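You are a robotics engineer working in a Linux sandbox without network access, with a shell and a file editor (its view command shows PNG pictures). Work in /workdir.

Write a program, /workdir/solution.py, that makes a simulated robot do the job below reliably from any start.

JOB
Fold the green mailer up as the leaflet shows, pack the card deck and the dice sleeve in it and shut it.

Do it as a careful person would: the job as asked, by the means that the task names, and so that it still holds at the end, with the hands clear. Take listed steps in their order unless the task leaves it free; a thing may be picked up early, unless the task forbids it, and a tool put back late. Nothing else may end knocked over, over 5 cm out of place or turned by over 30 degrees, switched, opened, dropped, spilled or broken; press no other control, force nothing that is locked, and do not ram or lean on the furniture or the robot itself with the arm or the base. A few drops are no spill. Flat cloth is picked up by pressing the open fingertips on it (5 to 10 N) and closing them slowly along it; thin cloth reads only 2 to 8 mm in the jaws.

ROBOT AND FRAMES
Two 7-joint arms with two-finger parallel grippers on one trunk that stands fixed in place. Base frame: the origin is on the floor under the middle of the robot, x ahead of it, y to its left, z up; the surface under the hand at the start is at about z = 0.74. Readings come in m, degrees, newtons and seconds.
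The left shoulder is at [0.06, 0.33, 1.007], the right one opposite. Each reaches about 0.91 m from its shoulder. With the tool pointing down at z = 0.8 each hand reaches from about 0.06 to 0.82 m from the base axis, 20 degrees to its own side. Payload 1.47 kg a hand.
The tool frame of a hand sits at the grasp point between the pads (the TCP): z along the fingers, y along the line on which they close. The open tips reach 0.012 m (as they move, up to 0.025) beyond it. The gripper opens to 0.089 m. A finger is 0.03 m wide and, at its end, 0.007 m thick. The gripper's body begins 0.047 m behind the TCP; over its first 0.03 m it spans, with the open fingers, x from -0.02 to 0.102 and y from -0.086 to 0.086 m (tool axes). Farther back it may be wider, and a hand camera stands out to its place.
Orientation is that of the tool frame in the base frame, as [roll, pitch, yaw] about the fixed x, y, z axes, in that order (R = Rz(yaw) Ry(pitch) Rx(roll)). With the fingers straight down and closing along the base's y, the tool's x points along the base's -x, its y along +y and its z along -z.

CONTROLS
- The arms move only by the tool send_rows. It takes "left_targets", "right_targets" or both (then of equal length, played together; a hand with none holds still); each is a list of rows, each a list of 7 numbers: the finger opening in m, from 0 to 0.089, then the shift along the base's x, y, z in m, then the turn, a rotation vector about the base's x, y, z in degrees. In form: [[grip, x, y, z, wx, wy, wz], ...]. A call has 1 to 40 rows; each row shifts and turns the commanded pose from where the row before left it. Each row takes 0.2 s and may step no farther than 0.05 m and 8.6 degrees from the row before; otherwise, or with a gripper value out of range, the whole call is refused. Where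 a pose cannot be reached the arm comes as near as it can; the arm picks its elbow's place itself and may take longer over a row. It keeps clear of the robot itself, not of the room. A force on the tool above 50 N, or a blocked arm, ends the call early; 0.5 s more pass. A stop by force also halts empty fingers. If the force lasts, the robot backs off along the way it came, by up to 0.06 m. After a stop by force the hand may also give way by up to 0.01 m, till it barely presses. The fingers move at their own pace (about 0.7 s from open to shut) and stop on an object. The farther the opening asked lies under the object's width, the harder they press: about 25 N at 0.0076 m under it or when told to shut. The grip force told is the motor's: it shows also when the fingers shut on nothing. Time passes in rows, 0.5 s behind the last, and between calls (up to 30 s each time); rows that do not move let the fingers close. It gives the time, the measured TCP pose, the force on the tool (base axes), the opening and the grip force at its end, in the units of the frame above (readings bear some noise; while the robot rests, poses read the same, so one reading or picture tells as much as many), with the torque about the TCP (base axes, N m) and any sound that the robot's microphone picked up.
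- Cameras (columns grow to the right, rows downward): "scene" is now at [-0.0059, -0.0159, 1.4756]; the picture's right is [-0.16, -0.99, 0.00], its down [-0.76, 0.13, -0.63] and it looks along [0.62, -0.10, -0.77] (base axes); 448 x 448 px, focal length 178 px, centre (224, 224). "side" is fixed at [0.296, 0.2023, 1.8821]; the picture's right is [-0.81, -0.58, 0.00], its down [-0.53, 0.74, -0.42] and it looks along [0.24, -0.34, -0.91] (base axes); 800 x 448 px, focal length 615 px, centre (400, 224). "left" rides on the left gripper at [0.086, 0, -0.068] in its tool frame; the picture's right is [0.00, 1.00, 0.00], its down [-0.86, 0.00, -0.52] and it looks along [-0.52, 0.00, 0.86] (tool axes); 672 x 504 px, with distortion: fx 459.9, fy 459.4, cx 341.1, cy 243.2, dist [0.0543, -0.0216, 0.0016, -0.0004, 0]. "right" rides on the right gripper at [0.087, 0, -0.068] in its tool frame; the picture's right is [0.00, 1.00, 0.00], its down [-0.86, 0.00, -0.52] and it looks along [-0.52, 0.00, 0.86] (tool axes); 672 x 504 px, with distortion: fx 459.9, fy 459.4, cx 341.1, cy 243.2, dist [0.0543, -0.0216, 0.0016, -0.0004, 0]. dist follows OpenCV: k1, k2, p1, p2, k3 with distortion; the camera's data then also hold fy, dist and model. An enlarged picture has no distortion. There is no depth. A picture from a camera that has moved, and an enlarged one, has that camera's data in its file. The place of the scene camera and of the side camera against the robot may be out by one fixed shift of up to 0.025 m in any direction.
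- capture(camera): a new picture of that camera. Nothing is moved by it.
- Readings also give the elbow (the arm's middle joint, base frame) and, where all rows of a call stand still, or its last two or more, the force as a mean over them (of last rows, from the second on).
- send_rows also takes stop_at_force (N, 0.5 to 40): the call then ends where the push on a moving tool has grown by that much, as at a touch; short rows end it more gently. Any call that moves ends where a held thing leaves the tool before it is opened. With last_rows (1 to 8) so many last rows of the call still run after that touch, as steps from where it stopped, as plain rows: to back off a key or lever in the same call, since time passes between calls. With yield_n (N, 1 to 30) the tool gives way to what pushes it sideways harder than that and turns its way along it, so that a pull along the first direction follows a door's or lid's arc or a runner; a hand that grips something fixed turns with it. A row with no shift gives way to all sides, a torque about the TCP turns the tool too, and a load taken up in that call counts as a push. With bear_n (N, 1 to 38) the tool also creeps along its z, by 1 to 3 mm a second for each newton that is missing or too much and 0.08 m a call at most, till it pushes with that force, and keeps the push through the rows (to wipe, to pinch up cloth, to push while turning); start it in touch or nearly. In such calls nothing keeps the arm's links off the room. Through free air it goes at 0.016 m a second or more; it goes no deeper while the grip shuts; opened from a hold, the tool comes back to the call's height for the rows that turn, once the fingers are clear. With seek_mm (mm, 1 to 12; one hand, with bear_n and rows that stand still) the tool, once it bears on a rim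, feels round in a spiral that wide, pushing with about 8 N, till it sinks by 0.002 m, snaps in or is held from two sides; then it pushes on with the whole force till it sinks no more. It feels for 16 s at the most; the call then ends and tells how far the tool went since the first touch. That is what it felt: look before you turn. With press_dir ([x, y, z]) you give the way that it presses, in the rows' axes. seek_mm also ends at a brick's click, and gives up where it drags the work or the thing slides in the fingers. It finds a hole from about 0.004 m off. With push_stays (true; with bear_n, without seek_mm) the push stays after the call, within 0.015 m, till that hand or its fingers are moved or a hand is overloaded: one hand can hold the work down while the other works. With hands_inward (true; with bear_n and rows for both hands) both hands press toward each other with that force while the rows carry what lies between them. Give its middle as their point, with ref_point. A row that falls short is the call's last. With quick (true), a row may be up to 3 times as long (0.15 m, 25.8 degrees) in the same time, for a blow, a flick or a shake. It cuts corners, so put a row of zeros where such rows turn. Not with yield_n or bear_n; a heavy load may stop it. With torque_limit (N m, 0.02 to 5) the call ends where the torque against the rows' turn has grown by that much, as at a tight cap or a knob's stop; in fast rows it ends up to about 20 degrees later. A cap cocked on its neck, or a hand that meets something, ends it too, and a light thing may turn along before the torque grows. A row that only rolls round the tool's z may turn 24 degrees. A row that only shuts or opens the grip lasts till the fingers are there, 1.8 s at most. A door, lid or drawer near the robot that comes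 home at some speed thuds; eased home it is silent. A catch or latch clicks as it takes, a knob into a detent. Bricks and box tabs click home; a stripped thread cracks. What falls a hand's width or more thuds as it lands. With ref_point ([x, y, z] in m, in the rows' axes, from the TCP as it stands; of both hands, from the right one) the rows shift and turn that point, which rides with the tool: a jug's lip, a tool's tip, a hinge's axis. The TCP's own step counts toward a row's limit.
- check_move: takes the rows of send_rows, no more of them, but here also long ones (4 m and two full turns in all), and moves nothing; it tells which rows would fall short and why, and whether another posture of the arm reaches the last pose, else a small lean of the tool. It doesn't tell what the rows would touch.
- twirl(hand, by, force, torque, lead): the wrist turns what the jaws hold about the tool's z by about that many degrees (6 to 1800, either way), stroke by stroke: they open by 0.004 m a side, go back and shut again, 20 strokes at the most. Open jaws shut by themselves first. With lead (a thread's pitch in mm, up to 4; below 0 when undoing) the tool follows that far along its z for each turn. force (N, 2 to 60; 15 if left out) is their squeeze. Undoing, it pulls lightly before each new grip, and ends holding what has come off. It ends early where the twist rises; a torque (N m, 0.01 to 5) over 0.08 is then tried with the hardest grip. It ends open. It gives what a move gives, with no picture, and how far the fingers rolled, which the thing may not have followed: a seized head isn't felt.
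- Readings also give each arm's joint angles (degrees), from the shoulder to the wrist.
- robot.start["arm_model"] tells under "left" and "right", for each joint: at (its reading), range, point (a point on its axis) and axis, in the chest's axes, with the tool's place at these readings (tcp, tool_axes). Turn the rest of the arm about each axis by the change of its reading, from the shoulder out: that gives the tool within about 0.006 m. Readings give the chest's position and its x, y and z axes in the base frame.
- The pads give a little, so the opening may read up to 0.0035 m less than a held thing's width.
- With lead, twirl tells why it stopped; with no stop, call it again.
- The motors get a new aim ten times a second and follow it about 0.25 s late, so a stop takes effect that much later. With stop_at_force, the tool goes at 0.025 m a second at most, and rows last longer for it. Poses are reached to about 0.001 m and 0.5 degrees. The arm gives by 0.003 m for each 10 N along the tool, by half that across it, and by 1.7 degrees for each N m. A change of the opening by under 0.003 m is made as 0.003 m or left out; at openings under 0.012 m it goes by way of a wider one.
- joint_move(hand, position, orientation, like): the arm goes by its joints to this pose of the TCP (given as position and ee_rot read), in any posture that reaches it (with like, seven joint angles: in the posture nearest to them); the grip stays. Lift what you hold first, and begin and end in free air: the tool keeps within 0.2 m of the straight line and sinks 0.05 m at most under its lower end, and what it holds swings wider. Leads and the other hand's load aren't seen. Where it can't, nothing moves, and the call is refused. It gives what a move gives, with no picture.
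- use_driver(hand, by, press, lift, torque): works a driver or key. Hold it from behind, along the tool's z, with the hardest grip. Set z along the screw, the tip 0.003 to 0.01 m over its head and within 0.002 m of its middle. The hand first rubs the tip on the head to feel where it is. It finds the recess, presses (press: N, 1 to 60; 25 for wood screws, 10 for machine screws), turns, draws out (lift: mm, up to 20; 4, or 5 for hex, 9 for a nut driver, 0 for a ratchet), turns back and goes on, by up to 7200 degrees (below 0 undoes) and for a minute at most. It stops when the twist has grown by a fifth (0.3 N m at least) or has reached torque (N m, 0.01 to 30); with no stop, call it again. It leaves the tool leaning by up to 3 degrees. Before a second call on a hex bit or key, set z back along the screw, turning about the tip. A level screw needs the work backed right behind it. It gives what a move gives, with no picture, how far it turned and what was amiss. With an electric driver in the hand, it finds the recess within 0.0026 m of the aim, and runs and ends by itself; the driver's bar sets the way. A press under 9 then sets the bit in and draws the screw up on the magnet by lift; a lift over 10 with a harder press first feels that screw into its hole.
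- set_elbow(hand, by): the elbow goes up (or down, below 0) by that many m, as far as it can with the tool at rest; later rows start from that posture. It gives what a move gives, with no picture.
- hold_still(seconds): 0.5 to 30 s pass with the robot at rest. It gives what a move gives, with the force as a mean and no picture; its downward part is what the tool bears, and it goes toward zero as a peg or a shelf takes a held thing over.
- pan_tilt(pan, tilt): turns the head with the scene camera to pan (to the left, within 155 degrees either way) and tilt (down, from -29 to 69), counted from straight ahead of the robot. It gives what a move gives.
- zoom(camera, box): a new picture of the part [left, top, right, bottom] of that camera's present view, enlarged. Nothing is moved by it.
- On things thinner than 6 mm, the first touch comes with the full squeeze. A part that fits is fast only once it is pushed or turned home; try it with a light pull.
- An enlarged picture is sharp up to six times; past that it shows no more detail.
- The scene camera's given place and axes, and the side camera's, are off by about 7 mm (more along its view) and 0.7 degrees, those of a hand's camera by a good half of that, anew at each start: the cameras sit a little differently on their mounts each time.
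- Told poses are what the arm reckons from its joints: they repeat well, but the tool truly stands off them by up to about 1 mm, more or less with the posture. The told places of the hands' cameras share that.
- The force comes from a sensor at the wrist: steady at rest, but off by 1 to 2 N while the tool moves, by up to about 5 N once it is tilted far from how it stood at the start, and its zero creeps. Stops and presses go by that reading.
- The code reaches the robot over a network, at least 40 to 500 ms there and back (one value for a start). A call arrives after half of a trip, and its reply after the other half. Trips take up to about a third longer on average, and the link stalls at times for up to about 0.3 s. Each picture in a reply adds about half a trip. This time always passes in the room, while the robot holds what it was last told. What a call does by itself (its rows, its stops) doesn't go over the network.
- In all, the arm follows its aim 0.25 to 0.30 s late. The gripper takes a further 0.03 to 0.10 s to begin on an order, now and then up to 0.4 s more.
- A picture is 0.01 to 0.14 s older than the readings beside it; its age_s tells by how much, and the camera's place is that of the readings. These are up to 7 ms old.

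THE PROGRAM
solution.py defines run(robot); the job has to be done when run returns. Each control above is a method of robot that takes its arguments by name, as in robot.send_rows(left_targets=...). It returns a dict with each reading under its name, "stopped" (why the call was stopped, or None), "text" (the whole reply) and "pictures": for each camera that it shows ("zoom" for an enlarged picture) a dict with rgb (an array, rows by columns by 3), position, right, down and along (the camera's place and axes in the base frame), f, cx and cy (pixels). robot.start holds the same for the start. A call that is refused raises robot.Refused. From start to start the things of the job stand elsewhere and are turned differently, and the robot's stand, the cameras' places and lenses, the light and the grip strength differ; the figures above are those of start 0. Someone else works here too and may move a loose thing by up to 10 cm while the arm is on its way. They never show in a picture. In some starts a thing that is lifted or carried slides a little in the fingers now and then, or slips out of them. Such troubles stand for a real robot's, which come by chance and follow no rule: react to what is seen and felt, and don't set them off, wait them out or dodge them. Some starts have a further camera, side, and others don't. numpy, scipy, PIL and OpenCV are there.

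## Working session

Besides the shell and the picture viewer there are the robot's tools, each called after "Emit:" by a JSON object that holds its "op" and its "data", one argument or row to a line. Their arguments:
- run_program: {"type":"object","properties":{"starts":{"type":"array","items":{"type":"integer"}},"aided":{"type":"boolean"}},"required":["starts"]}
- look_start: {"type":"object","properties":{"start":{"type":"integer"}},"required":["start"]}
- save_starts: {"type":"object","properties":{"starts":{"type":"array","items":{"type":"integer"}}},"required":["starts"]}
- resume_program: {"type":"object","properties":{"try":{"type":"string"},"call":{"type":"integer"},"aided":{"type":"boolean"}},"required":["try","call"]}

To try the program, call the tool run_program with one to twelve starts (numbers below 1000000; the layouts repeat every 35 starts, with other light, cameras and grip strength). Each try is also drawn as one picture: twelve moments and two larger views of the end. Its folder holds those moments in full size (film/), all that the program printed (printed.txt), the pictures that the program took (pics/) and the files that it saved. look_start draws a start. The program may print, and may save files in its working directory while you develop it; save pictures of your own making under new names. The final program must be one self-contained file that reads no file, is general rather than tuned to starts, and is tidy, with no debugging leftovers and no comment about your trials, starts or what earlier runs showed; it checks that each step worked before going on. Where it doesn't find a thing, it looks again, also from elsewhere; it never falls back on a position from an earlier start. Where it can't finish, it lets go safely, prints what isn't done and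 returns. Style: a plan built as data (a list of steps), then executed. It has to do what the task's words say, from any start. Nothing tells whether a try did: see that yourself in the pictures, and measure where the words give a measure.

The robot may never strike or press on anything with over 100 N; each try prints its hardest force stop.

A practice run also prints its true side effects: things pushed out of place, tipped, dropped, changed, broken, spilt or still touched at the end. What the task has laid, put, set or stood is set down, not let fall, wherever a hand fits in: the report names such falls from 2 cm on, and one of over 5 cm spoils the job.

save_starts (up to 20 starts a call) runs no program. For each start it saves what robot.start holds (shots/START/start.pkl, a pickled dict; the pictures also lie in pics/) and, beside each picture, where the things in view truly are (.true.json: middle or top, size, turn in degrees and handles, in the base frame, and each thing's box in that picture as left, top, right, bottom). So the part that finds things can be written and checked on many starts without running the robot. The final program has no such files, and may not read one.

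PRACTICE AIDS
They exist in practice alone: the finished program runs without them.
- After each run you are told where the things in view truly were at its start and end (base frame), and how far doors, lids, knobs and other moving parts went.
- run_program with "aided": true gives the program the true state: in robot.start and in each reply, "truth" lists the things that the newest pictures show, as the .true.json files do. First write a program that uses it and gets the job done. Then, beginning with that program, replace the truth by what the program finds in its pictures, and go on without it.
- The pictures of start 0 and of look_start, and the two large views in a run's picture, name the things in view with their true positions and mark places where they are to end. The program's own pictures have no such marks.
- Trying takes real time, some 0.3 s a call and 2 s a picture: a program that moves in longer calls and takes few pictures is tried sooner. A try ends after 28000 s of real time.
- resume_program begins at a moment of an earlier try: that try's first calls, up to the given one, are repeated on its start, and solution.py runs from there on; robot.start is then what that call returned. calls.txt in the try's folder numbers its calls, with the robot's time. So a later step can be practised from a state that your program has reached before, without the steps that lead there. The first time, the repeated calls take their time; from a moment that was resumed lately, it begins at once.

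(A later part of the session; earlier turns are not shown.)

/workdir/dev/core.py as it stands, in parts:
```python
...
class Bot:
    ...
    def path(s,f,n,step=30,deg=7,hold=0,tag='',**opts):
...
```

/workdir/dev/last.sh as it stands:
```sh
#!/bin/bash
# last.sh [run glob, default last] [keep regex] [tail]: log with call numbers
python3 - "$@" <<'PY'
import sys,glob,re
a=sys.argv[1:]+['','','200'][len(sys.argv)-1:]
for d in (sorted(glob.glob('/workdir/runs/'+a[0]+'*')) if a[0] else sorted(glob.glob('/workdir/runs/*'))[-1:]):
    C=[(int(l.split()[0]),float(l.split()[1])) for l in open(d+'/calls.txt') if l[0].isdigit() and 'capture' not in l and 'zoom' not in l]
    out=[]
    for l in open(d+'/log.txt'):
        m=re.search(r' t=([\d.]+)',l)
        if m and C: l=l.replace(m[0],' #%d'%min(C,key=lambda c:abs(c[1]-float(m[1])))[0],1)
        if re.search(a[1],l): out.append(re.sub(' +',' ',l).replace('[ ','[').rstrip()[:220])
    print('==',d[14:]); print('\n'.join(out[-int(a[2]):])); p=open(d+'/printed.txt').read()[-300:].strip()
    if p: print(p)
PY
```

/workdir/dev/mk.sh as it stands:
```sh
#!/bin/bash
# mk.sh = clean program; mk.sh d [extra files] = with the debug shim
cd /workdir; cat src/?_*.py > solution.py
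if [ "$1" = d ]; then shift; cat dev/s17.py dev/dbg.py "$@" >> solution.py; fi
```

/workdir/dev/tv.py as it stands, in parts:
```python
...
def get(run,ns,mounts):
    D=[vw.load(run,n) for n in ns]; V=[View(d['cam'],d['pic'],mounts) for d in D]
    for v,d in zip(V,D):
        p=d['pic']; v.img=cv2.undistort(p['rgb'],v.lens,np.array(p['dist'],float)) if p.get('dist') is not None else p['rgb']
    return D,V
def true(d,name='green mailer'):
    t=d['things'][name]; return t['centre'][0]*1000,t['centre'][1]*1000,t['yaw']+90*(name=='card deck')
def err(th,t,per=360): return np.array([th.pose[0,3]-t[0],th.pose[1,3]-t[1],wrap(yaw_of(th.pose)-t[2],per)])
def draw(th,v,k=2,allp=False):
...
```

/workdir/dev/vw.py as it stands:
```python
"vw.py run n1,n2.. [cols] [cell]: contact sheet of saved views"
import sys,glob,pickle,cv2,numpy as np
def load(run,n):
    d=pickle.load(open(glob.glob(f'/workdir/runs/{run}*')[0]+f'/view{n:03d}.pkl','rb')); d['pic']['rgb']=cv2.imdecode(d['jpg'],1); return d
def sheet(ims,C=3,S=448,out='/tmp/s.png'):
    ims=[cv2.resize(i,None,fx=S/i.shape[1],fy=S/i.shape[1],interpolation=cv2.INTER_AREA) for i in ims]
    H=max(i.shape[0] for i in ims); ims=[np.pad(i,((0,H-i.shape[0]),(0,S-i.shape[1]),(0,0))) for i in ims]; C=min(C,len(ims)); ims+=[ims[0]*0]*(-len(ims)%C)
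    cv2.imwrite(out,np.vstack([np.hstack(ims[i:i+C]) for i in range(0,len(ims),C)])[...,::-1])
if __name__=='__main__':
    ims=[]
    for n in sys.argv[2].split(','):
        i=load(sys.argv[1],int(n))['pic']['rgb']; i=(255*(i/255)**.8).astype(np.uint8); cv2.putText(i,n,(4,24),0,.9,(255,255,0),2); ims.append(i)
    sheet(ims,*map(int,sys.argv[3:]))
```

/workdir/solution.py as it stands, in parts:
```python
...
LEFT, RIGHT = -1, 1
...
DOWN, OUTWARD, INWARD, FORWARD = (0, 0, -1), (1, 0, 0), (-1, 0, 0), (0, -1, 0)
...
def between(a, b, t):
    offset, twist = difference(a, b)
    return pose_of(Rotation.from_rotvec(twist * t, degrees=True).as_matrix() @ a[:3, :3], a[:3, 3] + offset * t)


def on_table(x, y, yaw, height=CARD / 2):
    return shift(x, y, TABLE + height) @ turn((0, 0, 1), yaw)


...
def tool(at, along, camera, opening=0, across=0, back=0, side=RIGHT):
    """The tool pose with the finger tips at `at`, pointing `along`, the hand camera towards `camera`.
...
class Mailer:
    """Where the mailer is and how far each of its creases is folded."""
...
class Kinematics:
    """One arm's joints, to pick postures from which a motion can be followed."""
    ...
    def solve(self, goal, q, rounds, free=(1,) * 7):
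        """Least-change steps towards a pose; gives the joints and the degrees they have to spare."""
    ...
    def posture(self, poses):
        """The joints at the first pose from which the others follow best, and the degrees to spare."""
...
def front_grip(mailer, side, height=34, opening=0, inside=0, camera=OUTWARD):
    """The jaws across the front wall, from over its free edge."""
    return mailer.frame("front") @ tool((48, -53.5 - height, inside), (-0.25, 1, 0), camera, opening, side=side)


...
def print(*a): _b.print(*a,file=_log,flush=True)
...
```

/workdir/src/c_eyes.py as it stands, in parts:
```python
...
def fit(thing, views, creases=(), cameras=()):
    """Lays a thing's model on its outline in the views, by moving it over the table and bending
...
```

```bash
cd /workdir && cat > /tmp/t1.py <<'E'
import os; os.chdir('/tmp')
import sys; sys.path[:0]=['/workdir']
import pickle,numpy as np
from solution import *
import builtins; print=builtins.print
st=pickle.load(open('/workdir/shots/17/start.pkl','rb'))
K=Kinematics(st,LEFT)
print(np.degrees(K.limits).round().T)
for edge in (260,330,422):
  pose=on_table(edge+76,0,-90)
  for cam in (INWARD,OUTWARD):
    def lifter(v, height): return pose @ tool((50, v, height), (-0.25, 0.28, -1), cam, 80, across=-40*(1 if cam is INWARD else -1), back=14, side=LEFT)
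    poses=[lifter(-135,150),lifter(-117,0)]+[front_grip(Mailer(pose,{'front':a}),LEFT,camera=cam) for a in (72,90,110,130,146)]
    q,m=K.posture(poses); print(edge,cam,round(m),q.round())
    q=np.radians(q)[None]
    for a,b in zip(poses,poses[1:]):
        for k in range(1,11): q,s=K.solve(between(a,b,k/10),q,6)
        print('    ',np.degrees(q[0]).round(),s.round(),b[:3,3].round())
E
python3 /tmp/t1.py
```

```text
[[-175. -116. -175.   -3. -175.  -95. -175.]
 [ 175.  118.  175.  181.  175.  178.  175.]]
260 (-1, 0, 0) 18 [129. -78. -60. 160. -77.  81.  22.]
     [ 133.  -75.  -97.  162. -113.   68.   28.] [19.] [257.  50. 752.]
     [ 128.  -75.  -87.  164. -105.   70.   25.] [17.] [265.  54. 795.]
     [126. -81. -88. 153. -87.  69.   9.] [28.] [282.  54. 797.]
     [129. -87. -91. 139. -68.  74.  -3.] [29.] [302.  54. 794.]
     [134. -93. -95. 123. -53.  82. -11.] [23.] [319.  54. 784.]
     [140. -98. -99. 109. -43.  90. -16.] [18.] [329.  54. 772.]
260 (1, 0, 0) 10 [  3. -65.  60. 162.  64.  56. 104.]
     [-22. -52. 102. 159. 106.  36.  78.] [10.] [257.  50. 752.]
     [-13. -51.  90. 162.  95.  34.  83.] [19.] [265.  54. 795.]
     [-31. -41.  84. 154.  78.  50.  82.] [25.] [282.  54. 797.]
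     [-63. -34.  98. 140.  64.  67.  83.] [24.] [302.  54. 794.]
     [-94. -42. 117. 122.  60.  90.  83.] [30.] [319.  54. 784.]
     [-111.  -53.  128.  107.   60.  107.   85.] [47.] [329.  54. 772.]
330 (-1, 0, 0) 21 [109. -49. -60. 155. -65.  50.   3.]
     [ 142.  -36. -109.  150. -102.   28.   30.] [31.] [327.  50. 752.]
     [129. -28. -95. 153. -92.  24.  22.] [28.] [335.  54. 795.]
     [129. -45. -97. 146. -62.  37.  -9.] [35.] [352.  54. 797.]
     [ 136.  -58. -102.  130.  -43.   55.  -24.] [39.] [372.  54. 794.]
     [ 145.  -69. -108.  111.  -31.   73.  -32.] [30.] [389.  54. 784.]
     [ 153.  -78. -112.   94.  -23.   87.  -35.] [22.] [399.  54. 772.]
330 (1, 0, 0) 4 [ -8. -47.  60. 156.  59.  44.  96.]
     [-58. -27. 120. 149. 101.  14.  58.] [19.] [327.  50. 752.]
     [-47. -14. 108. 154.  80.   4.  72.] [9.] [335.  54. 795.]
     [-57. -18. 101. 146.  58.  33.  85.] [35.] [352.  54. 797.]
     [-88. -30. 117. 128.  55.  65.  84.] [41.] [372.  54. 794.]
     [-112.  -44.  129.  108.   55.   91.   86.] [46.] [389.  54. 784.]
     [-126.  -57.  137.   90.   56.  109.   90.] [38.] [399.  54. 772.]
422 (-1, 0, 0) 7 [ 82. -16. -45. 148. -22.  24. -37.]
     [  65.   21.  -17.  139.   77.    3. -119.] [8.] [419.  50. 752.]
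     [  74.   13.  -28.  144.   59.    3. -102.] [8.] [427.  54. 795.]
     [ 71.  18. -38. 132.  44.  33. -92.] [38.] [444.  54. 797.]
     [ 58.  32. -36. 111.  44.  65. -90.] [70.] [464.  54. 794.]
     [ 43.  49. -30.  85.  45.  93. -86.] [60.] [481.  54. 784.]
     [ 30.  67. -24.  58.  47. 113. -77.] [33.] [491.  54. 772.]
422 (1, 0, 0) 7 [ 82. -16. -45. 148. -22.  24. 143.]
     [ 65.  21. -17. 139.  77.   3.  61.] [8.] [419.  50. 752.]
     [ 74.  13. -28. 144.  59.   3.  78.] [8.] [427.  54. 795.]
     [ 71.  18. -38. 132.  44.  33.  88.] [38.] [444.  54. 797.]
     [ 58.  32. -36. 111.  44.  65.  90.] [70.] [464.  54. 794.]
     [ 43.  49. -30.  85.  45.  93.  94.] [60.] [481.  54. 784.]
     [ 30.  67. -24.  58.  47. 113. 103.] [33.] [491.  54. 772.]
```

Emit:
{"op": "run_program", "data": {
  "starts": [11,3],
  "aided": true
}}

```text
start 11: the program ran to its end; ended at 280 s after 125 calls; force stops 0; side effects: none; picture: runs/042_start11/film.png
truly, at the start (base frame, m): green mailer middle [0.416, -0.086, 0.741], turned -73.0 degrees; card deck middle [0.527, 0.232, 0.749], turned -32.0 degrees; green mailer inside top [0.42, -0.085, 0.742], turned -73.0 degrees; dice sleeve middle [0.403, -0.35, 0.751], turned 155.0 degrees; green mailer right inner wall middle [0.472, -0.266, 0.741], turned to 0.0 degrees (shut 90.0, open 0.0); green mailer right wall top middle [0.462, -0.234, 0.741], turned to 0.0 degrees (shut 90.0, open 0.0); green mailer right outer wall middle [0.452, -0.202, 0.741], turned to -0.0 degrees (shut 90.0, open 0.0); green mailer right front ear middle [0.37, -0.217, 0.741], turned to -0.0 degrees (shut 90.0, open 0.0); green mailer right back ear middle [0.528, -0.168, 0.741], turned to 0.0 degrees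 (shut 90.0, open 0.0); green mailer left wall top middle [0.37, 0.063, 0.741], turned to 0.0 degrees (shut 90.0, open 0.0); green mailer left outer wall middle [0.38, 0.031, 0.741], turned to -0.0 degrees (shut 90.0, open 0.0); green mailer left inner wall middle [0.361, 0.094, 0.741], turned to 0.0 degrees (shut 90.0, open 0.0); green mailer left back ear middle [0.462, 0.046, 0.741], turned to 0.0 degrees (shut 90.0, open 0.0); green mailer front wall middle [0.336, -0.111, 0.741], turned to 0.0 degrees (shut 90.0, open 0.0); green mailer left front ear middle [0.304, -0.003, 0.741], turned to -0.0 degrees (shut 90.0, open 0.0); green mailer right lid wing middle [0.609, -0.137, 0.741], turned to 0.0 degrees (shut 90.0, open 0.0)
truly, at the end (base frame, m): green mailer middle [0.416, -0.086, 0.741], turned -73.0 degrees; card deck middle [0.527, 0.232, 0.749], turned -32.0 degrees; green mailer inside top [0.42, -0.085, 0.742], turned -73.0 degrees; dice sleeve middle [0.403, -0.35, 0.751], turned 155.0 degrees; green mailer right inner wall middle [0.472, -0.266, 0.741], turned to 0.0 degrees (shut 90.0, open 0.0); green mailer left inner wall middle [0.361, 0.094, 0.741], turned to 0.0 degrees (shut 90.0, open 0.0); green mailer right wall top middle [0.462, -0.234, 0.741], turned to 0.0 degrees (shut 90.0, open 0.0); green mailer left wall top middle [0.37, 0.063, 0.741], turned to 0.0 degrees (shut 90.0, open 0.0); green mailer right front ear middle [0.37, -0.217, 0.741], turned to -0.0 degrees (shut 90.0, open 0.0); green mailer left back ear middle [0.462, 0.046, 0.741], turned to 0.0 degrees (shut 90.0, open 0.0); green mailer right outer wall middle [0.452, -0.202, 0.741], turned to -0.0 degrees (shut 90.0, open 0.0); green mailer left lid wing middle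 [0.546, 0.065, 0.741], turned to 0.0 degrees (shut 90.0, open 0.0); green mailer left outer wall middle [0.38, 0.031, 0.741], turned to -0.0 degrees (shut 90.0, open 0.0); green mailer right back ear middle [0.528, -0.168, 0.741], turned to 0.0 degrees (shut 90.0, open 0.0); green mailer left front ear middle [0.304, -0.003, 0.741], turned to -0.0 degrees (shut 90.0, open 0.0)
truly, parts that move: green mailer right inner wall turns from 90 (shut) to 0 (open) degrees: 0 at the start, 0 to 0 on the way, 0 at the end; green mailer right wall top turns from 90 (shut) to 0 (open) degrees: 0 at the start, 0 to 0 on the way, 0 at the end; green mailer right outer wall turns from 90 (shut) to 0 (open) degrees: -0 at the start, -0 to -0 on the way, -0 at the end; green mailer right front ear turns from 90 (shut) to 0 (open) degrees: -0 at the start, -0 to -0 on the way, -0 at the end; green mailer right back ear turns from 90 (shut) to 0 (open) degrees: 0 at the start, 0 to 0 on the way, 0 at the end; green mailer left wall top turns from 90 (shut) to 0 (open) degrees: 0 at the start, 0 to 0 on the way, 0 at the end; green mailer left outer wall turns from 90 (shut) to 0 (open) degrees: -0 at the start, -0 to -0 on the way, -0 at the end; green mailer left inner wall turns from 90 (shut) to 0 (open) degrees: 0 at the start, 0 to 0 on the way, 0 at the end

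start 3: the program ran to its end; ended at 1083 s after 531 calls; force stops 0; side effects: none; picture: runs/042_start3/film.png
truly, at the start (base frame, m): green mailer middle [0.569, 0.037, 0.741], turned -44.0 degrees; card deck middle [0.535, 0.336, 0.749], turned -151.0 degrees; green mailer inside top [0.572, 0.04, 0.742], turned -44.0 degrees; dice sleeve middle [0.514, -0.221, 0.751], turned -42.0 degrees; green mailer left inner wall middle [0.433, 0.167, 0.741], turned to -0.0 degrees (shut 90.0, open 0.0); green mailer left wall top middle [0.456, 0.144, 0.741], turned to -0.0 degrees (shut 90.0, open 0.0); green mailer front wall middle [0.511, -0.024, 0.741], turned to 0.0 degrees (shut 90.0, open 0.0); green mailer left outer wall middle [0.48, 0.122, 0.741], turned to -0.0 degrees (shut 90.0, open 0.0); green mailer right front ear middle [0.593, -0.1, 0.741], turned to -0.0 degrees (shut 90.0, open 0.0); green mailer left back ear middle [0.545, 0.175, 0.741], turned to 0.0 degrees (shut 90.0, open 0.0); green mailer left front ear middle [0.431, 0.055, 0.741], turned to -0.0 degrees (shut 90.0, open 0.0); green mailer left lid wing middle [0.609, 0.233, 0.741], turned to 0.0 degrees (shut 90.0, open 0.0); green mailer right outer wall middle [0.657, -0.047, 0.741], turned to -0.0 degrees (shut 90.0, open 0.0); green mailer back wall middle [0.627, 0.099, 0.741], turned to -0.0 degrees (shut 90.0, open 0.0); green mailer right wall top middle [0.681, -0.07, 0.741], turned to 0.0 degrees (shut 90.0, open 0.0); green mailer right inner wall middle [0.705, -0.092, 0.741], turned to 0.0 degrees (shut 90.0, open 0.0)
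truly, at the end (base frame, m): green mailer middle [0.51, 0.005, 0.741], turned -89.0 degrees; card deck middle [0.514, 0.003, 0.751], turned 91.0 degrees; green mailer inside top [0.514, 0.005, 0.742], turned -89.0 degrees; dice sleeve middle [0.495, 0.005, 0.772], turned -89.0 degrees; green mailer right wall top middle [0.512, -0.084, 0.803], turned to 89.6 degrees (shut 90.0, open 0.0); green mailer left wall top middle [0.509, 0.093, 0.803], turned to 88.6 degrees (shut 90.0, open 0.0); green mailer right outer wall middle [0.512, -0.086, 0.772], turned to 89.6 degrees (shut 90.0, open 0.0); green mailer left outer wall middle [0.509, 0.096, 0.772], turned to 89.6 degrees (shut 90.0, open 0.0); green mailer right inner wall middle [0.512, -0.082, 0.773], turned to 90.4 degrees (shut 90.0, open 0.0); green mailer left inner wall middle [0.509, 0.091, 0.773], turned to 91.3 degrees (shut 90.0, open 0.0); green mailer right front ear middle [0.482, -0.084, 0.771], turned to 89.5 degrees (shut 90.0, open 0.0); green mailer left lid wing middle [0.509, 0.084, 0.778], turned to 98.7 degrees (shut 90.0, open 0.0); green mailer right lid wing middle [0.512, -0.073, 0.778], turned to 103.2 degrees (shut 90.0, open 0.0); green mailer left back ear middle [0.538, 0.094, 0.77], turned to 89.5 degrees (shut 90.0, open 0.0); green mailer right back ear middle [0.541, -0.083, 0.77], turned to 89.5 degrees (shut 90.0, open 0.0); green mailer left front ear middle [0.479, 0.093, 0.771], turned to 89.5 degrees (shut 90.0, open 0.0)
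truly, parts that move: green mailer left inner wall turns from 90 (shut) to 0 (open) degrees: -0 at the start, -0 to 101 on the way, 91.3 at the end; green mailer left wall top turns from 90 (shut) to 0 (open) degrees: -0 at the start, -0 to 103.3 on the way, 88.6 at the end; green mailer front wall turns from 90 (shut) to 0 (open) degrees: 0 at the start, 0 to 145.8 on the way, 89.4 at the end; green mailer left outer wall turns from 90 (shut) to 0 (open) degrees: -0 at the start, -0 to 90.4 on the way, 89.6 at the end; green mailer right front ear turns from 90 (shut) to 0 (open) degrees: -0 at the start, -9.7 to 166.4 on the way, 89.5 at the end; green mailer left back ear turns from 90 (shut) to 0 (open) degrees: 0 at the start, -1.2 to 153.7 on the way, 89.5 at the end; green mailer left front ear turns from 90 (shut) to 0 (open) degrees: -0 at the start, -9.7 to 164.3 on the way, 89.5 at the end; green mailer left lid wing turns from 90 (shut) to 0 (open) degrees: 0 at the start, 0 to 172 on the way, 98.7 at the end
```

```bash
cd /workdir; ls runs | tail -3
```

```text
041_start2
042_start11
042_start3
```

```bash
cd /workdir; dev/last.sh 042_start11 '' 40; dev/last.sh 042_start3 'STEP|look|item|agree|Could|!!|held' 200 | cut -c1-170
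```

```text
== 042_start11
STEP 0 survey call=0
Could not find the blank: the mailer is not to be found
Could not find the blank: the mailer is not to be found
Could not find the blank: the mailer is not to be found
Could not find the blank: the mailer is not to be found
Not done: find the blank; put the card deck aside; put the dice sleeve aside; slide the blank to the table's edge; calibrate the hand cameras; fold up the front wall; fold up the back wall; fold in the right ears; fold i
== 042_start3
STEP 0 survey call=0
 look survey:698 v3 q=0.61 err=-0.5,-3.5,0.2 edge=394.0
STEP 1 clear_away call=9
 item card find v4 True s=1.84 q=0.00 err=-18.0,16.0,1.0
 item card hover:997 v5 True s=2.09 q=0.74 err=-2.1,3.9,-0.9
 item card hover:997 v6 True s=1.98 q=0.64 err=-1.8,4.1,-1.1
take<clear_away:1074 #24 |l e=0,0,0 F=0,0,-1 g=59.0 dbox=0,3,0,-0 held=-8,-0,17 tilt=0
bring<clear_away:1076 #25 |l e=0,0,0 F=0,0,-1 g=59.0 dbox=0,3,0,-0 held=-8,-1,18 tilt=0
set_down<clear_away:1077 #26 |l e=1,0,2 F=1,0,0 g=59.0 dbox=0,3,0,-0 held=-9,0,17 tilt=0 !! stopped in row 10 (left hand): the force on the tool changed by as much as was
set_down<clear_away:1077 #27 |l e=0,0,0 F=0,0,0 g=67.3 dbox=0,3,0,-0 held=-9,0,18 tilt=0
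STEP 2 clear_away call=28
 item dice find v7 True s=1.88 q=0.00 err=-5.0,27.0,0.0
 item dice hover:997 v8 True s=2.26 q=1.00 err=5.3,3.0,0.1
 item dice hover:997 v9 True s=2.23 q=1.00 err=5.0,2.9,0.1
take<clear_away:1074 #44 |r e=-1,0,0 F=0,0,0 g=25.6 dbox=0,3,0,-0 held=2,-1,19 tilt=0
bring<clear_away:1076 #45 |r e=0,0,0 F=0,0,-1 g=25.6 dbox=0,3,0,-0 held=2,-1,19 tilt=0
set_down<clear_away:1077 #46 |r e=1,0,2 F=1,0,2 g=25.6 dbox=0,3,0,-0 held=3,-1,19 tilt=0
set_down<clear_away:1077 #47 |r e=1,0,2 F=0,0,0 g=34.6 dbox=0,3,0,-0 held=2,-1,19 tilt=0
STEP 3 drag_to_edge call=48
 look drag_to_edge:792 v11 q=0.61 err=-0.3,-3.1,0.2 edge=421.0
 look drag_to_edge:792 v15 q=0.61 err=-1.1,-3.5,-0.3 edge=421.0
 look drag_to_edge:792 v23 q=0.62 err=-1.1,-3.4,-0.2 edge=421.0
STEP 4 calibrate call=102
STEP 5 fold_front call=116
 look fold_front:814 v31 q=0.97 err=-0.3,0.5,0.3 edge=424.0
 !! margin 2 [75, -27, -30, 129, -19, 55, -35] swing<fold_front:827
 look v33 q=0.68 err=-0.3,1.8,-0.0 fr=98/80
STEP 6 fold_back call=142
 look v35 q=0.85 err=0.2,0.4,-0.1 fr=80/80 ba=76/76
STEP 7 fold_ears call=167
 look v38 q=0.84 err=0.6,0.8,0.2 fr=81/80 ba=66/65 feR=92/91 beR=84/84
STEP 8 fold_ears call=192
 look v40 q=0.93 err=0.3,0.1,0.5 fr=87/86 ba=66/65 feL=90/90 beL=84/84
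STEP 9 raise_back call=211
 look v42 q=0.86 err=0.4,0.9,0.4 fr=82/81 ba=77/76
STEP 10 roll_side call=229
 look roll_side:926 v44 q=0.84 err=0.2,0.6,0.2 fr=91/92 ba=91/90
roll_side:956 #267 |r e=2,0,13 F=-11,-3,28 g=6.5 dbox=-0,-1,0,-0 !! heard: click, click
 look v46 q=0.74 err=0.9,-0.3,0.1 fr=92/91 ba=90/89 oR=92/90
STEP 11 roll_side call=286
 look roll_side:926 v48 q=0.89 err=1.3,-0.0,0.4 fr=91/91 ba=91/89
roll_side:956 #320 |l e=2,0,14 F=-9,2,27 g=6.8 dbox=-0,0,0,-0 !! heard: click, click
 look v50 q=0.65 err=0.9,0.3,-0.2 fr=92/91 ba=91/89 oL=92/90
STEP 12 pack call=339
 item card packed v50 False s=0.55 q=0.00
 item card packed v50 False s=0.55 q=0.00
 item card hover:997 v51 True s=2.00 q=0.79 err=0.8,-0.4,0.2
take<pack:1100 #349 |l e=-1,0,0 F=0,0,0 g=58.7 dbox=-1,-0,0,0 held=-12,-0,17 tilt=0
bring<pack:1110 #350 |l e=0,-1,0 F=0,0,0 g=58.7 dbox=-1,-0,0,0 held=-12,0,17 tilt=0
 agree confirm<pack:1111 v52 0.52
bring<pack:1112 #352 |l e=1,-1,1 F=0,0,0 g=58.7 dbox=-1,-0,0,0 held=-13,0,17 tilt=0
set_down<pack:1113 #353 |l e=1,-1,2 F=0,-1,2 g=58.7 dbox=0,-0,0,0 held=-13,-0,17 tilt=0
set_down<pack:1113 #354 |l e=1,-1,1 F=0,0,1 g=67.3 dbox=0,1,0,0 held=-13,-0,16 tilt=0
 look pack:1115 v54 q=0.65 err=0.1,-0.1,-0.3 fr=92/91 ba=91/89
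 item card packed v54 True s=2.18 q=1.00 err=-0.1,1.2,-0.2
STEP 13 pack call=362
 item dice packed v54 False s=1.12 q=0.28
 item dice packed v54 False s=1.14 q=0.49
 item dice hover:997 v55 True s=2.21 q=1.00 err=1.4,0.3,0.0
take<pack:1100 #372 |r e=0,1,0 F=0,0,0 g=25.6 dbox=-0,0,0,0 held=-1,-1,19 tilt=0
bring<pack:1110 #373 |r e=0,0,0 F=1,0,0 g=25.6 dbox=-0,0,0,0 held=-0,-1,19 tilt=6
bring<pack:1112 #375 |r e=0,0,0 F=0,0,0 g=25.6 dbox=-0,0,0,0 held=-0,-1,19 tilt=6
set_down<pack:1113 #376 |r e=0,1,4 F=0,0,1 g=25.6 dbox=-0,0,0,-1 held=-1,-1,20 tilt=6 !! stopped in row 13 (right hand): the force on the tool changed by as much as was a
set_down<pack:1113 #377 |r e=0,0,0 F=0,0,1 g=34.6 dbox=-0,0,0,-1 held=-1,0,21 tilt=0
 look pack:1115 v58 q=0.64 err=-0.1,-0.3,0.8 fr=92/91 ba=91/89
 item dice packed v58 True s=1.73 q=0.64 err=-1.4,-17.0,-0.2
STEP 14 fold_flaps call=385
 agree confirm:669<hold_front<fold_flaps:1172 v59 0.57
 look v61 q=0.69 err=0.6,-0.2,0.3 fr=91/91 ba=89/90 tu=82/83 wL=98/99 wR=104/104
STEP 15 shut_lid call=433
 look v64 q=0.75 err=0.0,-0.2,-0.2 fr=90/89 ba=90/91 li=82/91
STEP 16 press_lid call=459
 look v66 q=0.73 err=0.6,-0.4,-0.1 fr=89/89 ba=90/91 li=82/84
Could not press the lid home: a crease stands at 82 degrees
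 look v68 q=0.72 err=0.5,-0.6,-0.0 fr=89/89 ba=90/91 li=82/84
STEP 16 press_lid call=478
 look v70 q=0.76 err=0.6,-0.7,-0.1 fr=90/89 ba=90/91 li=82/91
Could not press the lid home: a crease stands at 82 degrees
 look v72 q=0.77 err=0.8,-0.9,-0.1 fr=90/89 ba=90/91 li=82/91
STEP 16 press_lid call=497
 look v74 q=0.77 err=0.4,-0.8,-0.1 fr=90/89 ba=90/91 li=82/91
Could not press the lid home: a crease stands at 82 degrees
 look v76 q=0.76 err=0.2,-0.2,-0.1 fr=90/89 ba=90/91 li=82/91
STEP 16 press_lid call=516
 look v78 q=0.73 err=0.9,-0.6,-0.1 fr=90/89 ba=90/91 li=82/91
Could not press the lid home: a crease stands at 82 degrees
```

View /workdir/runs/042_start3/film.png

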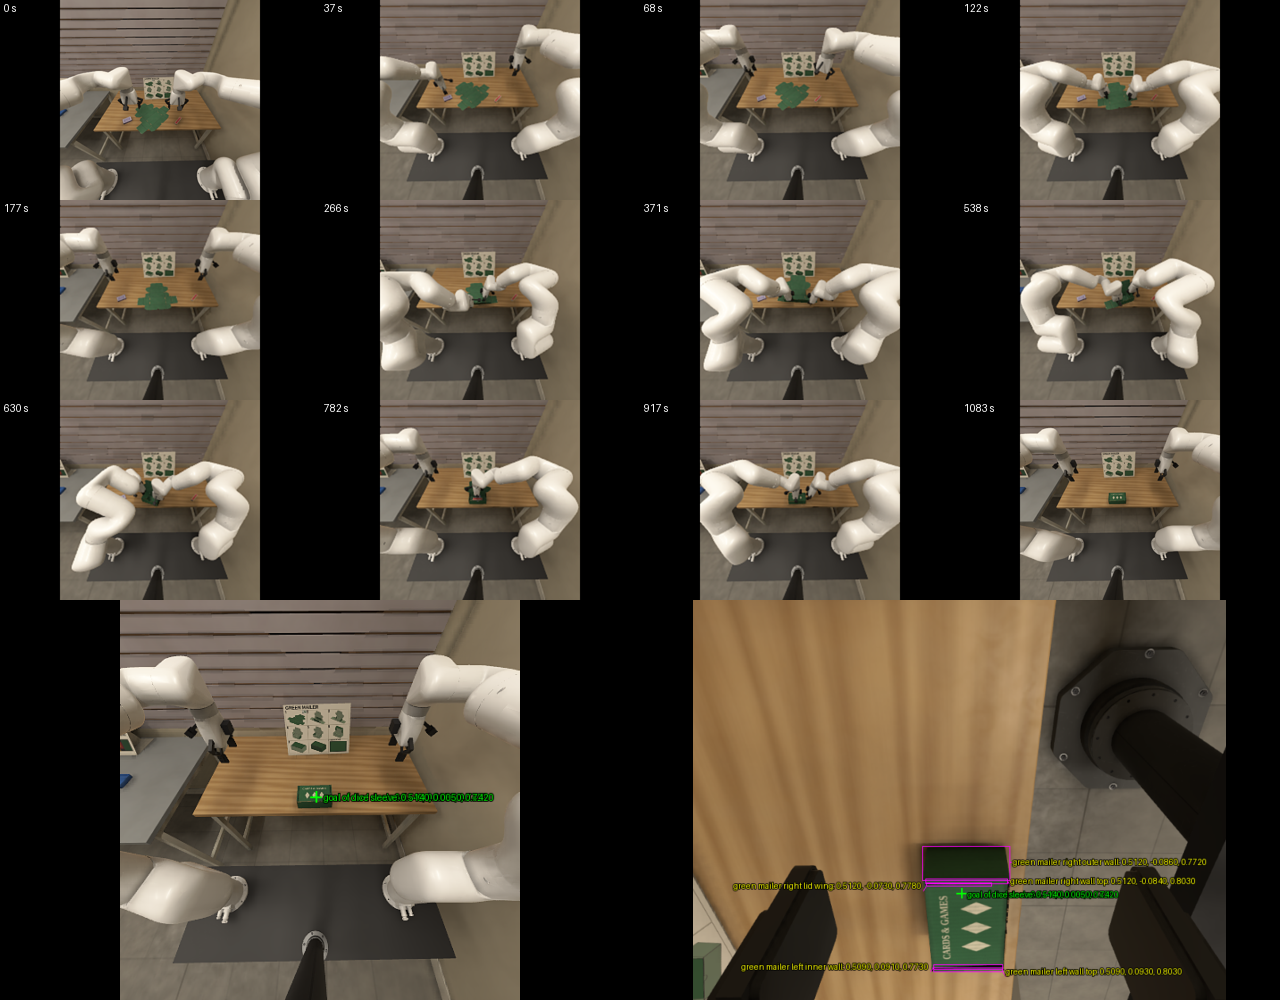

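```bash
cd /workdir && dev/last.sh 042_start3 'shut_lid|press_lid' 200 | cut -c1-200 | head -34; cat dev/tv.py; dev/py dev/vw.py 042_start11 1,2,3 3 500; cp /tmp/s.png /tmp/s1.png;  dev/py dev/vw.py 042_start3 63,64,65,66 2 672
```

```text
== 042_start3
STEP 15 shut_lid call=433
swing<shut_lid:1206 #435 |r e=0,0,0 F=0,0,0 g=88.9 dbox=-1,0,0,-0 wR=104 tu=83 wL=99
shut_lid:1208 #437 |r e=0,0,0 F=1,0,0 g=50.0 dbox=-1,0,0,-0 wR=104 tu=83 wL=99
shut_lid:1209 #438 |r e=1,1,7 F=-4,-3,13 g=51.5 dbox=-1,0,0,-0 wR=104 tu=83 wL=99
swing<shut_lid:1212 #440 |l e=0,0,1 F=0,0,1 g=88.9 dbox=-1,0,0,-0 tu=83 wR=104 wL=99
shut_lid:1213 #441 |l e=0,0,0 F=0,0,1 g=43.9 dbox=-1,0,0,-0 tu=83 wR=104 wL=99
shut_lid:1214 #442 |l e=0,0,0 F=0,0,2 g=43.9 dbox=-1,0,0,-0 tu=106 wR=104 wL=99
shut_lid:1215 #444 |l e=0,0,2 F=0,0,3 g=27.7 dbox=0,0,0,-0 tu=114 wR=104 li=3 wL=99
shut_lid:1216 #445 |l e=0,0,1 F=-1,0,3 g=48.2 dbox=0,0,0,-0 tu=112 li=68 wR=103 wL=99
shut_lid:1217 #446 |l e=0,0,1 F=1,0,3 g=71.6 dbox=-3,1,0,2 tu=105 wR=103 li=66 wL=99
shut_lid:1218 #447 |l e=2,-1,3 F=1,1,6 g=72.0 dbox=-3,1,0,2 wR=103 wL=99
shut_lid:1220 #448 |r e=2,0,7 F=0,0,1 g=50.0 dbox=-3,1,0,2 wR=103 wL=99
shut_lid:1221 #449 |r e=1,1,7 F=0,0,0 g=50.0 dbox=-3,1,0,2 wL=99 wR=103
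shut_lid:1222 #450 |l e=0,0,0 F=0,0,1 g=71.6 dbox=-3,1,0,2 wL=99 wR=103
shut_lid:1223 #451 |l e=0,0,0 F=0,0,0 g=71.6 dbox=-3,1,0,2 wL=99 wR=103
STEP 16 press_lid call=459
swing<press_lid:1235 #462 |l e=0,0,1 F=0,0,0 g=88.6 dbox=-0,0,0,0 wR=103 wL=99
press_lid:1236 #463 |l e=0,0,0 F=0,0,0 g=0.0 dbox=-0,0,0,0 wR=103 wL=99
press_lid:1237 #464 |l e=1,0,6 F=-3,2,11 g=0.0 dbox=-0,0,0,0 wR=103 wL=99
press_lid:1238 #465 |l e=0,0,0 F=0,0,1 g=0.0 dbox=-0,0,0,0 li=86 tu=93 wR=103 wL=99
press_lid:1239 #466 |l e=0,0,0 F=0,0,0 g=0.0 dbox=-0,0,0,0 li=84 tu=95 wR=103 wL=99
STEP 16 press_lid call=478
swing<press_lid:1235 #481 |l e=0,0,0 F=0,0,0 g=88.9 dbox=-0,1,0,0 li=84 tu=95 wR=103 wL=99
press_lid:1236 #482 |l e=0,0,0 F=0,0,1 g=0.0 dbox=-0,1,0,0 li=84 tu=95 wR=103 wL=99
press_lid:1237 #483 |l e=1,0,6 F=-4,2,12 g=0.0 dbox=-0,1,0,0 wR=103 wL=99
press_lid:1238 #484 |l e=0,0,0 F=0,0,0 g=0.0 dbox=-0,1,0,0 wR=103 wL=99
press_lid:1239 #485 |l e=-1,0,0 F=0,0,0 g=0.0 dbox=-0,1,0,0 wR=103 wL=99
STEP 16 press_lid call=497
swing<press_lid:1235 #500 |l e=0,0,0 F=0,0,0 g=88.9 dbox=-1,1,0,0 wR=103 wL=99
press_lid:1236 #501 |l e=0,0,0 F=0,0,1 g=0.0 dbox=-1,1,0,0 wR=103 wL=99
press_lid:1237 #502 |l e=1,-1,6 F=-2,1,11 g=0.0 dbox=0,-0,0,0 wR=103 wL=99
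press_lid:1238 #503 |l e=0,0,0 F=0,-1,0 g=0.0 dbox=0,-0,0,0 wR=103 wL=99
press_lid:1239 #504 |l e=0,0,0 F=0,0,0 g=0.0 dbox=0,-0,0,0 wR=103 wL=99
"test helpers for the vision"
import sys,glob,pickle,time,cv2,numpy as np,vw
from solution import *
import solution as S
np.set_printoptions(precision=2,suppress=True,linewidth=200)
TR={'front wall':'front','back wall':'back','lid':'lid','tuck flap':'tuck'}
for x in SIDES: TR.update({NAME[x]+' '+k:(v,x) for k,v in{'front ear':'front ear','back ear':'back ear','outer wall':'outer','wall top':'ridge','inner wall':'inner','lid wing':'wing'}.items()})
def get(run,ns,mounts):
    D=[vw.load(run,n) for n in ns]; V=[View(d['cam'],d['pic'],mounts) for d in D]
    for v,d in zip(V,D):
        p=d['pic']; v.img=cv2.undistort(p['rgb'],v.lens,np.array(p['dist'],float)) if p.get('dist') is not None else p['rgb']
    return D,V
def true(d,name='green mailer'):
    t=d['things'][name]; return t['centre'][0]*1000,t['centre'][1]*1000,t['yaw']+90*(name=='card deck')
def err(th,t,per=360): return np.array([th.pose[0,3]-t[0],th.pose[1,3]-t[1],wrap(yaw_of(th.pose)-t[2],per)])
def draw(th,v,k=2,allp=False):
    im=cv2.resize((255*(v.img/255)**.8).astype(np.uint8),None,fx=k,fy=k,interpolation=cv2.INTER_CUBIC); px,n=rims(th,v); f,nn,pl,_=match_outline(th,v,4)
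    P=lambda p:tuple(np.int32(np.clip((p+.5)*k-.5,-9999,9999)*16))
    if allp:
        for p in px: cv2.circle(im,P(p),12,(0,200,255),-1,cv2.LINE_AA,4)
    e=pl-np.sum(px[f]*nn,1)
    for p,a,d in zip(px[f],nn,e): cv2.circle(im,P(p),14,(255,255,0),-1,cv2.LINE_AA,4); cv2.line(im,P(p),P(p+a*d*8),(255,0,0),1,cv2.LINE_AA,4)
    return im
```

View /tmp/s1.png

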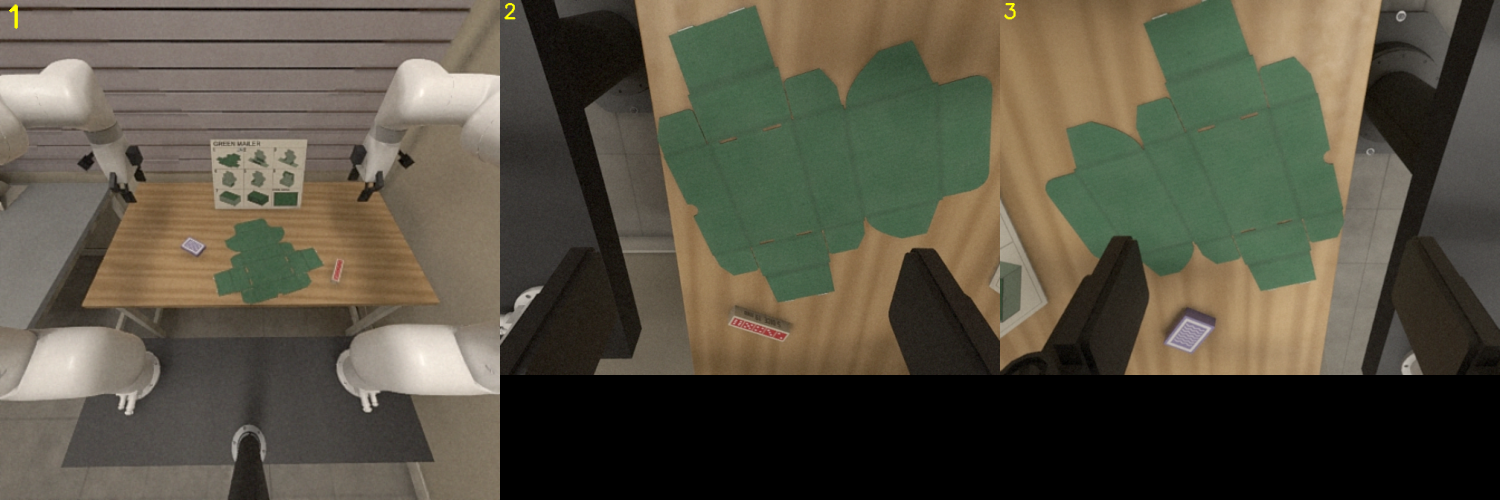

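View /tmp/s.png

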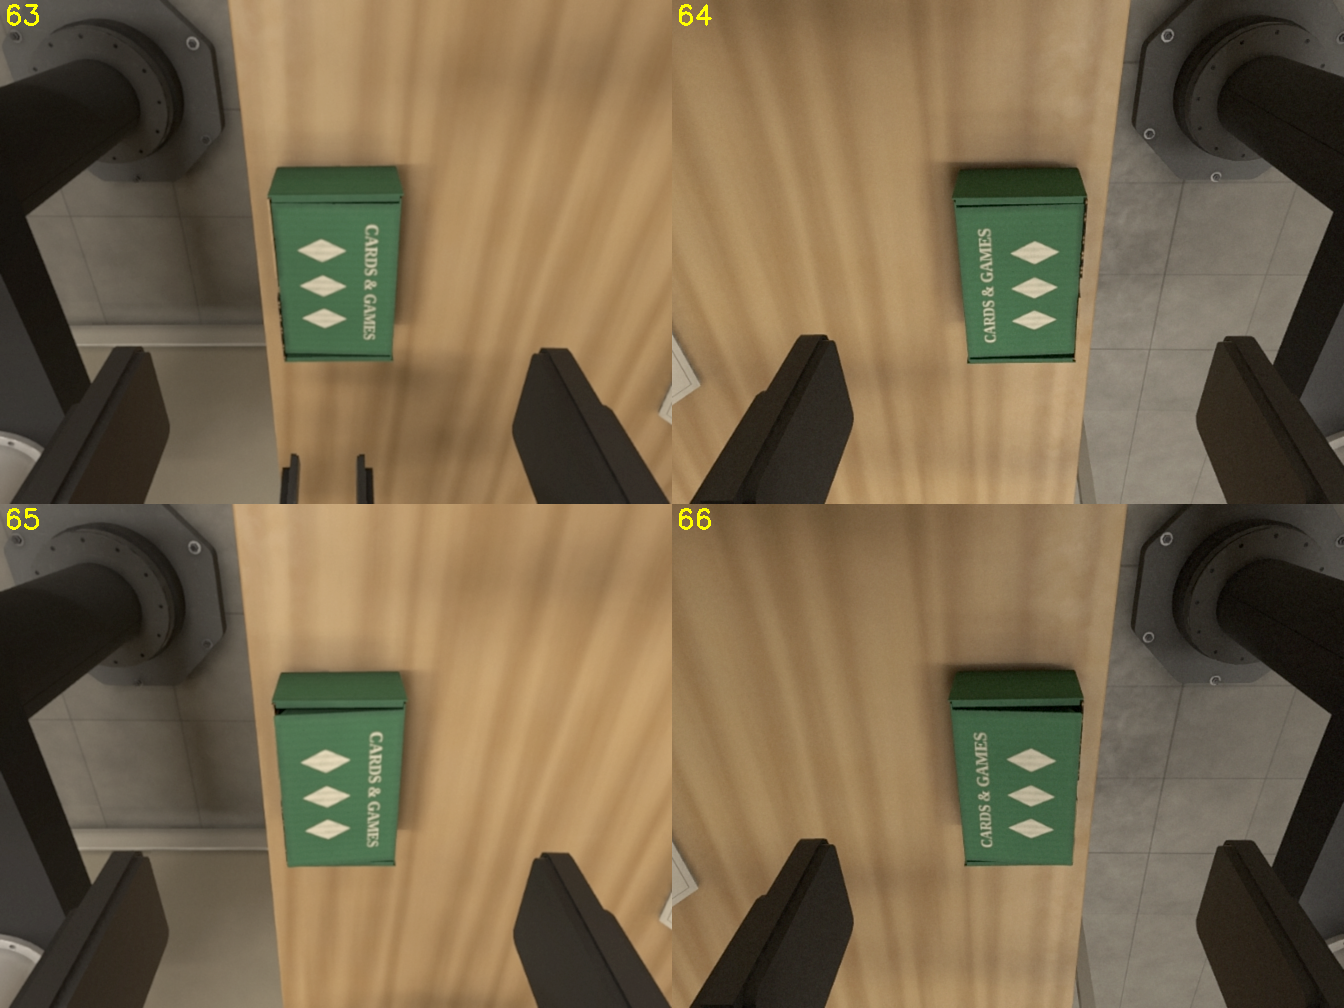

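```bash
cd /workdir && dev/mk.sh && cat > /tmp/t2.py <<'E'
from tv import *
D,V=get('042_start11',[2,3],{}); m=Mailer(on_table(*true(D[0]))); print(fit(m,V),err(m,true(D[0])))
ims=[]
for ns in ([49,50],[57,58]):
    D,V=get('042_start3',ns,{}); V[0].mounts.update(D[0]['mounts']); m=Mailer(D[-1]['pose'],D[-1]['angle']); print(fit(m,V,['front','back','lid']),err(m,true(D[0])),{k:round(v) for k,v in m.angle.items()})
    ims+=[draw(m,v,3,True)[150:1250,450:1650] for v in V]
vw.sheet(ims,2,750)
E
dev/py /tmp/t2.py
```

```text
0.3642105263157895 [4.4  1.9  0.24]
0.7422434367541766 [ 0.97  0.32 -0.27] {'floor': 0, 'front': 92, 'back': 91, 'lid': -2, 'tuck': 0, ('front ear', -1): 90, ('back ear', -1): 90, ('outer', -1): 90, ('ridge', -1): 90, ('inner', -1): 90, ('wing', -1): 0, ('front ear', 1): 90, ('back ear', 1): 90, ('outer', 1): 92, ('ridge', 1): 90, ('inner', 1): 90, ('wing', 1): 0}
0.6386363636363637 [-0.1  -0.35  0.77] {'floor': 0, 'front': 92, 'back': 91, 'lid': -2, 'tuck': 0, ('front ear', -1): 90, ('back ear', -1): 90, ('outer', -1): 92, ('ridge', -1): 90, ('inner', -1): 90, ('wing', -1): 0, ('front ear', 1): 90, ('back ear', 1): 90, ('outer', 1): 92, ('ridge', 1): 90, ('inner', 1): 90, ('wing', 1): 0}
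```

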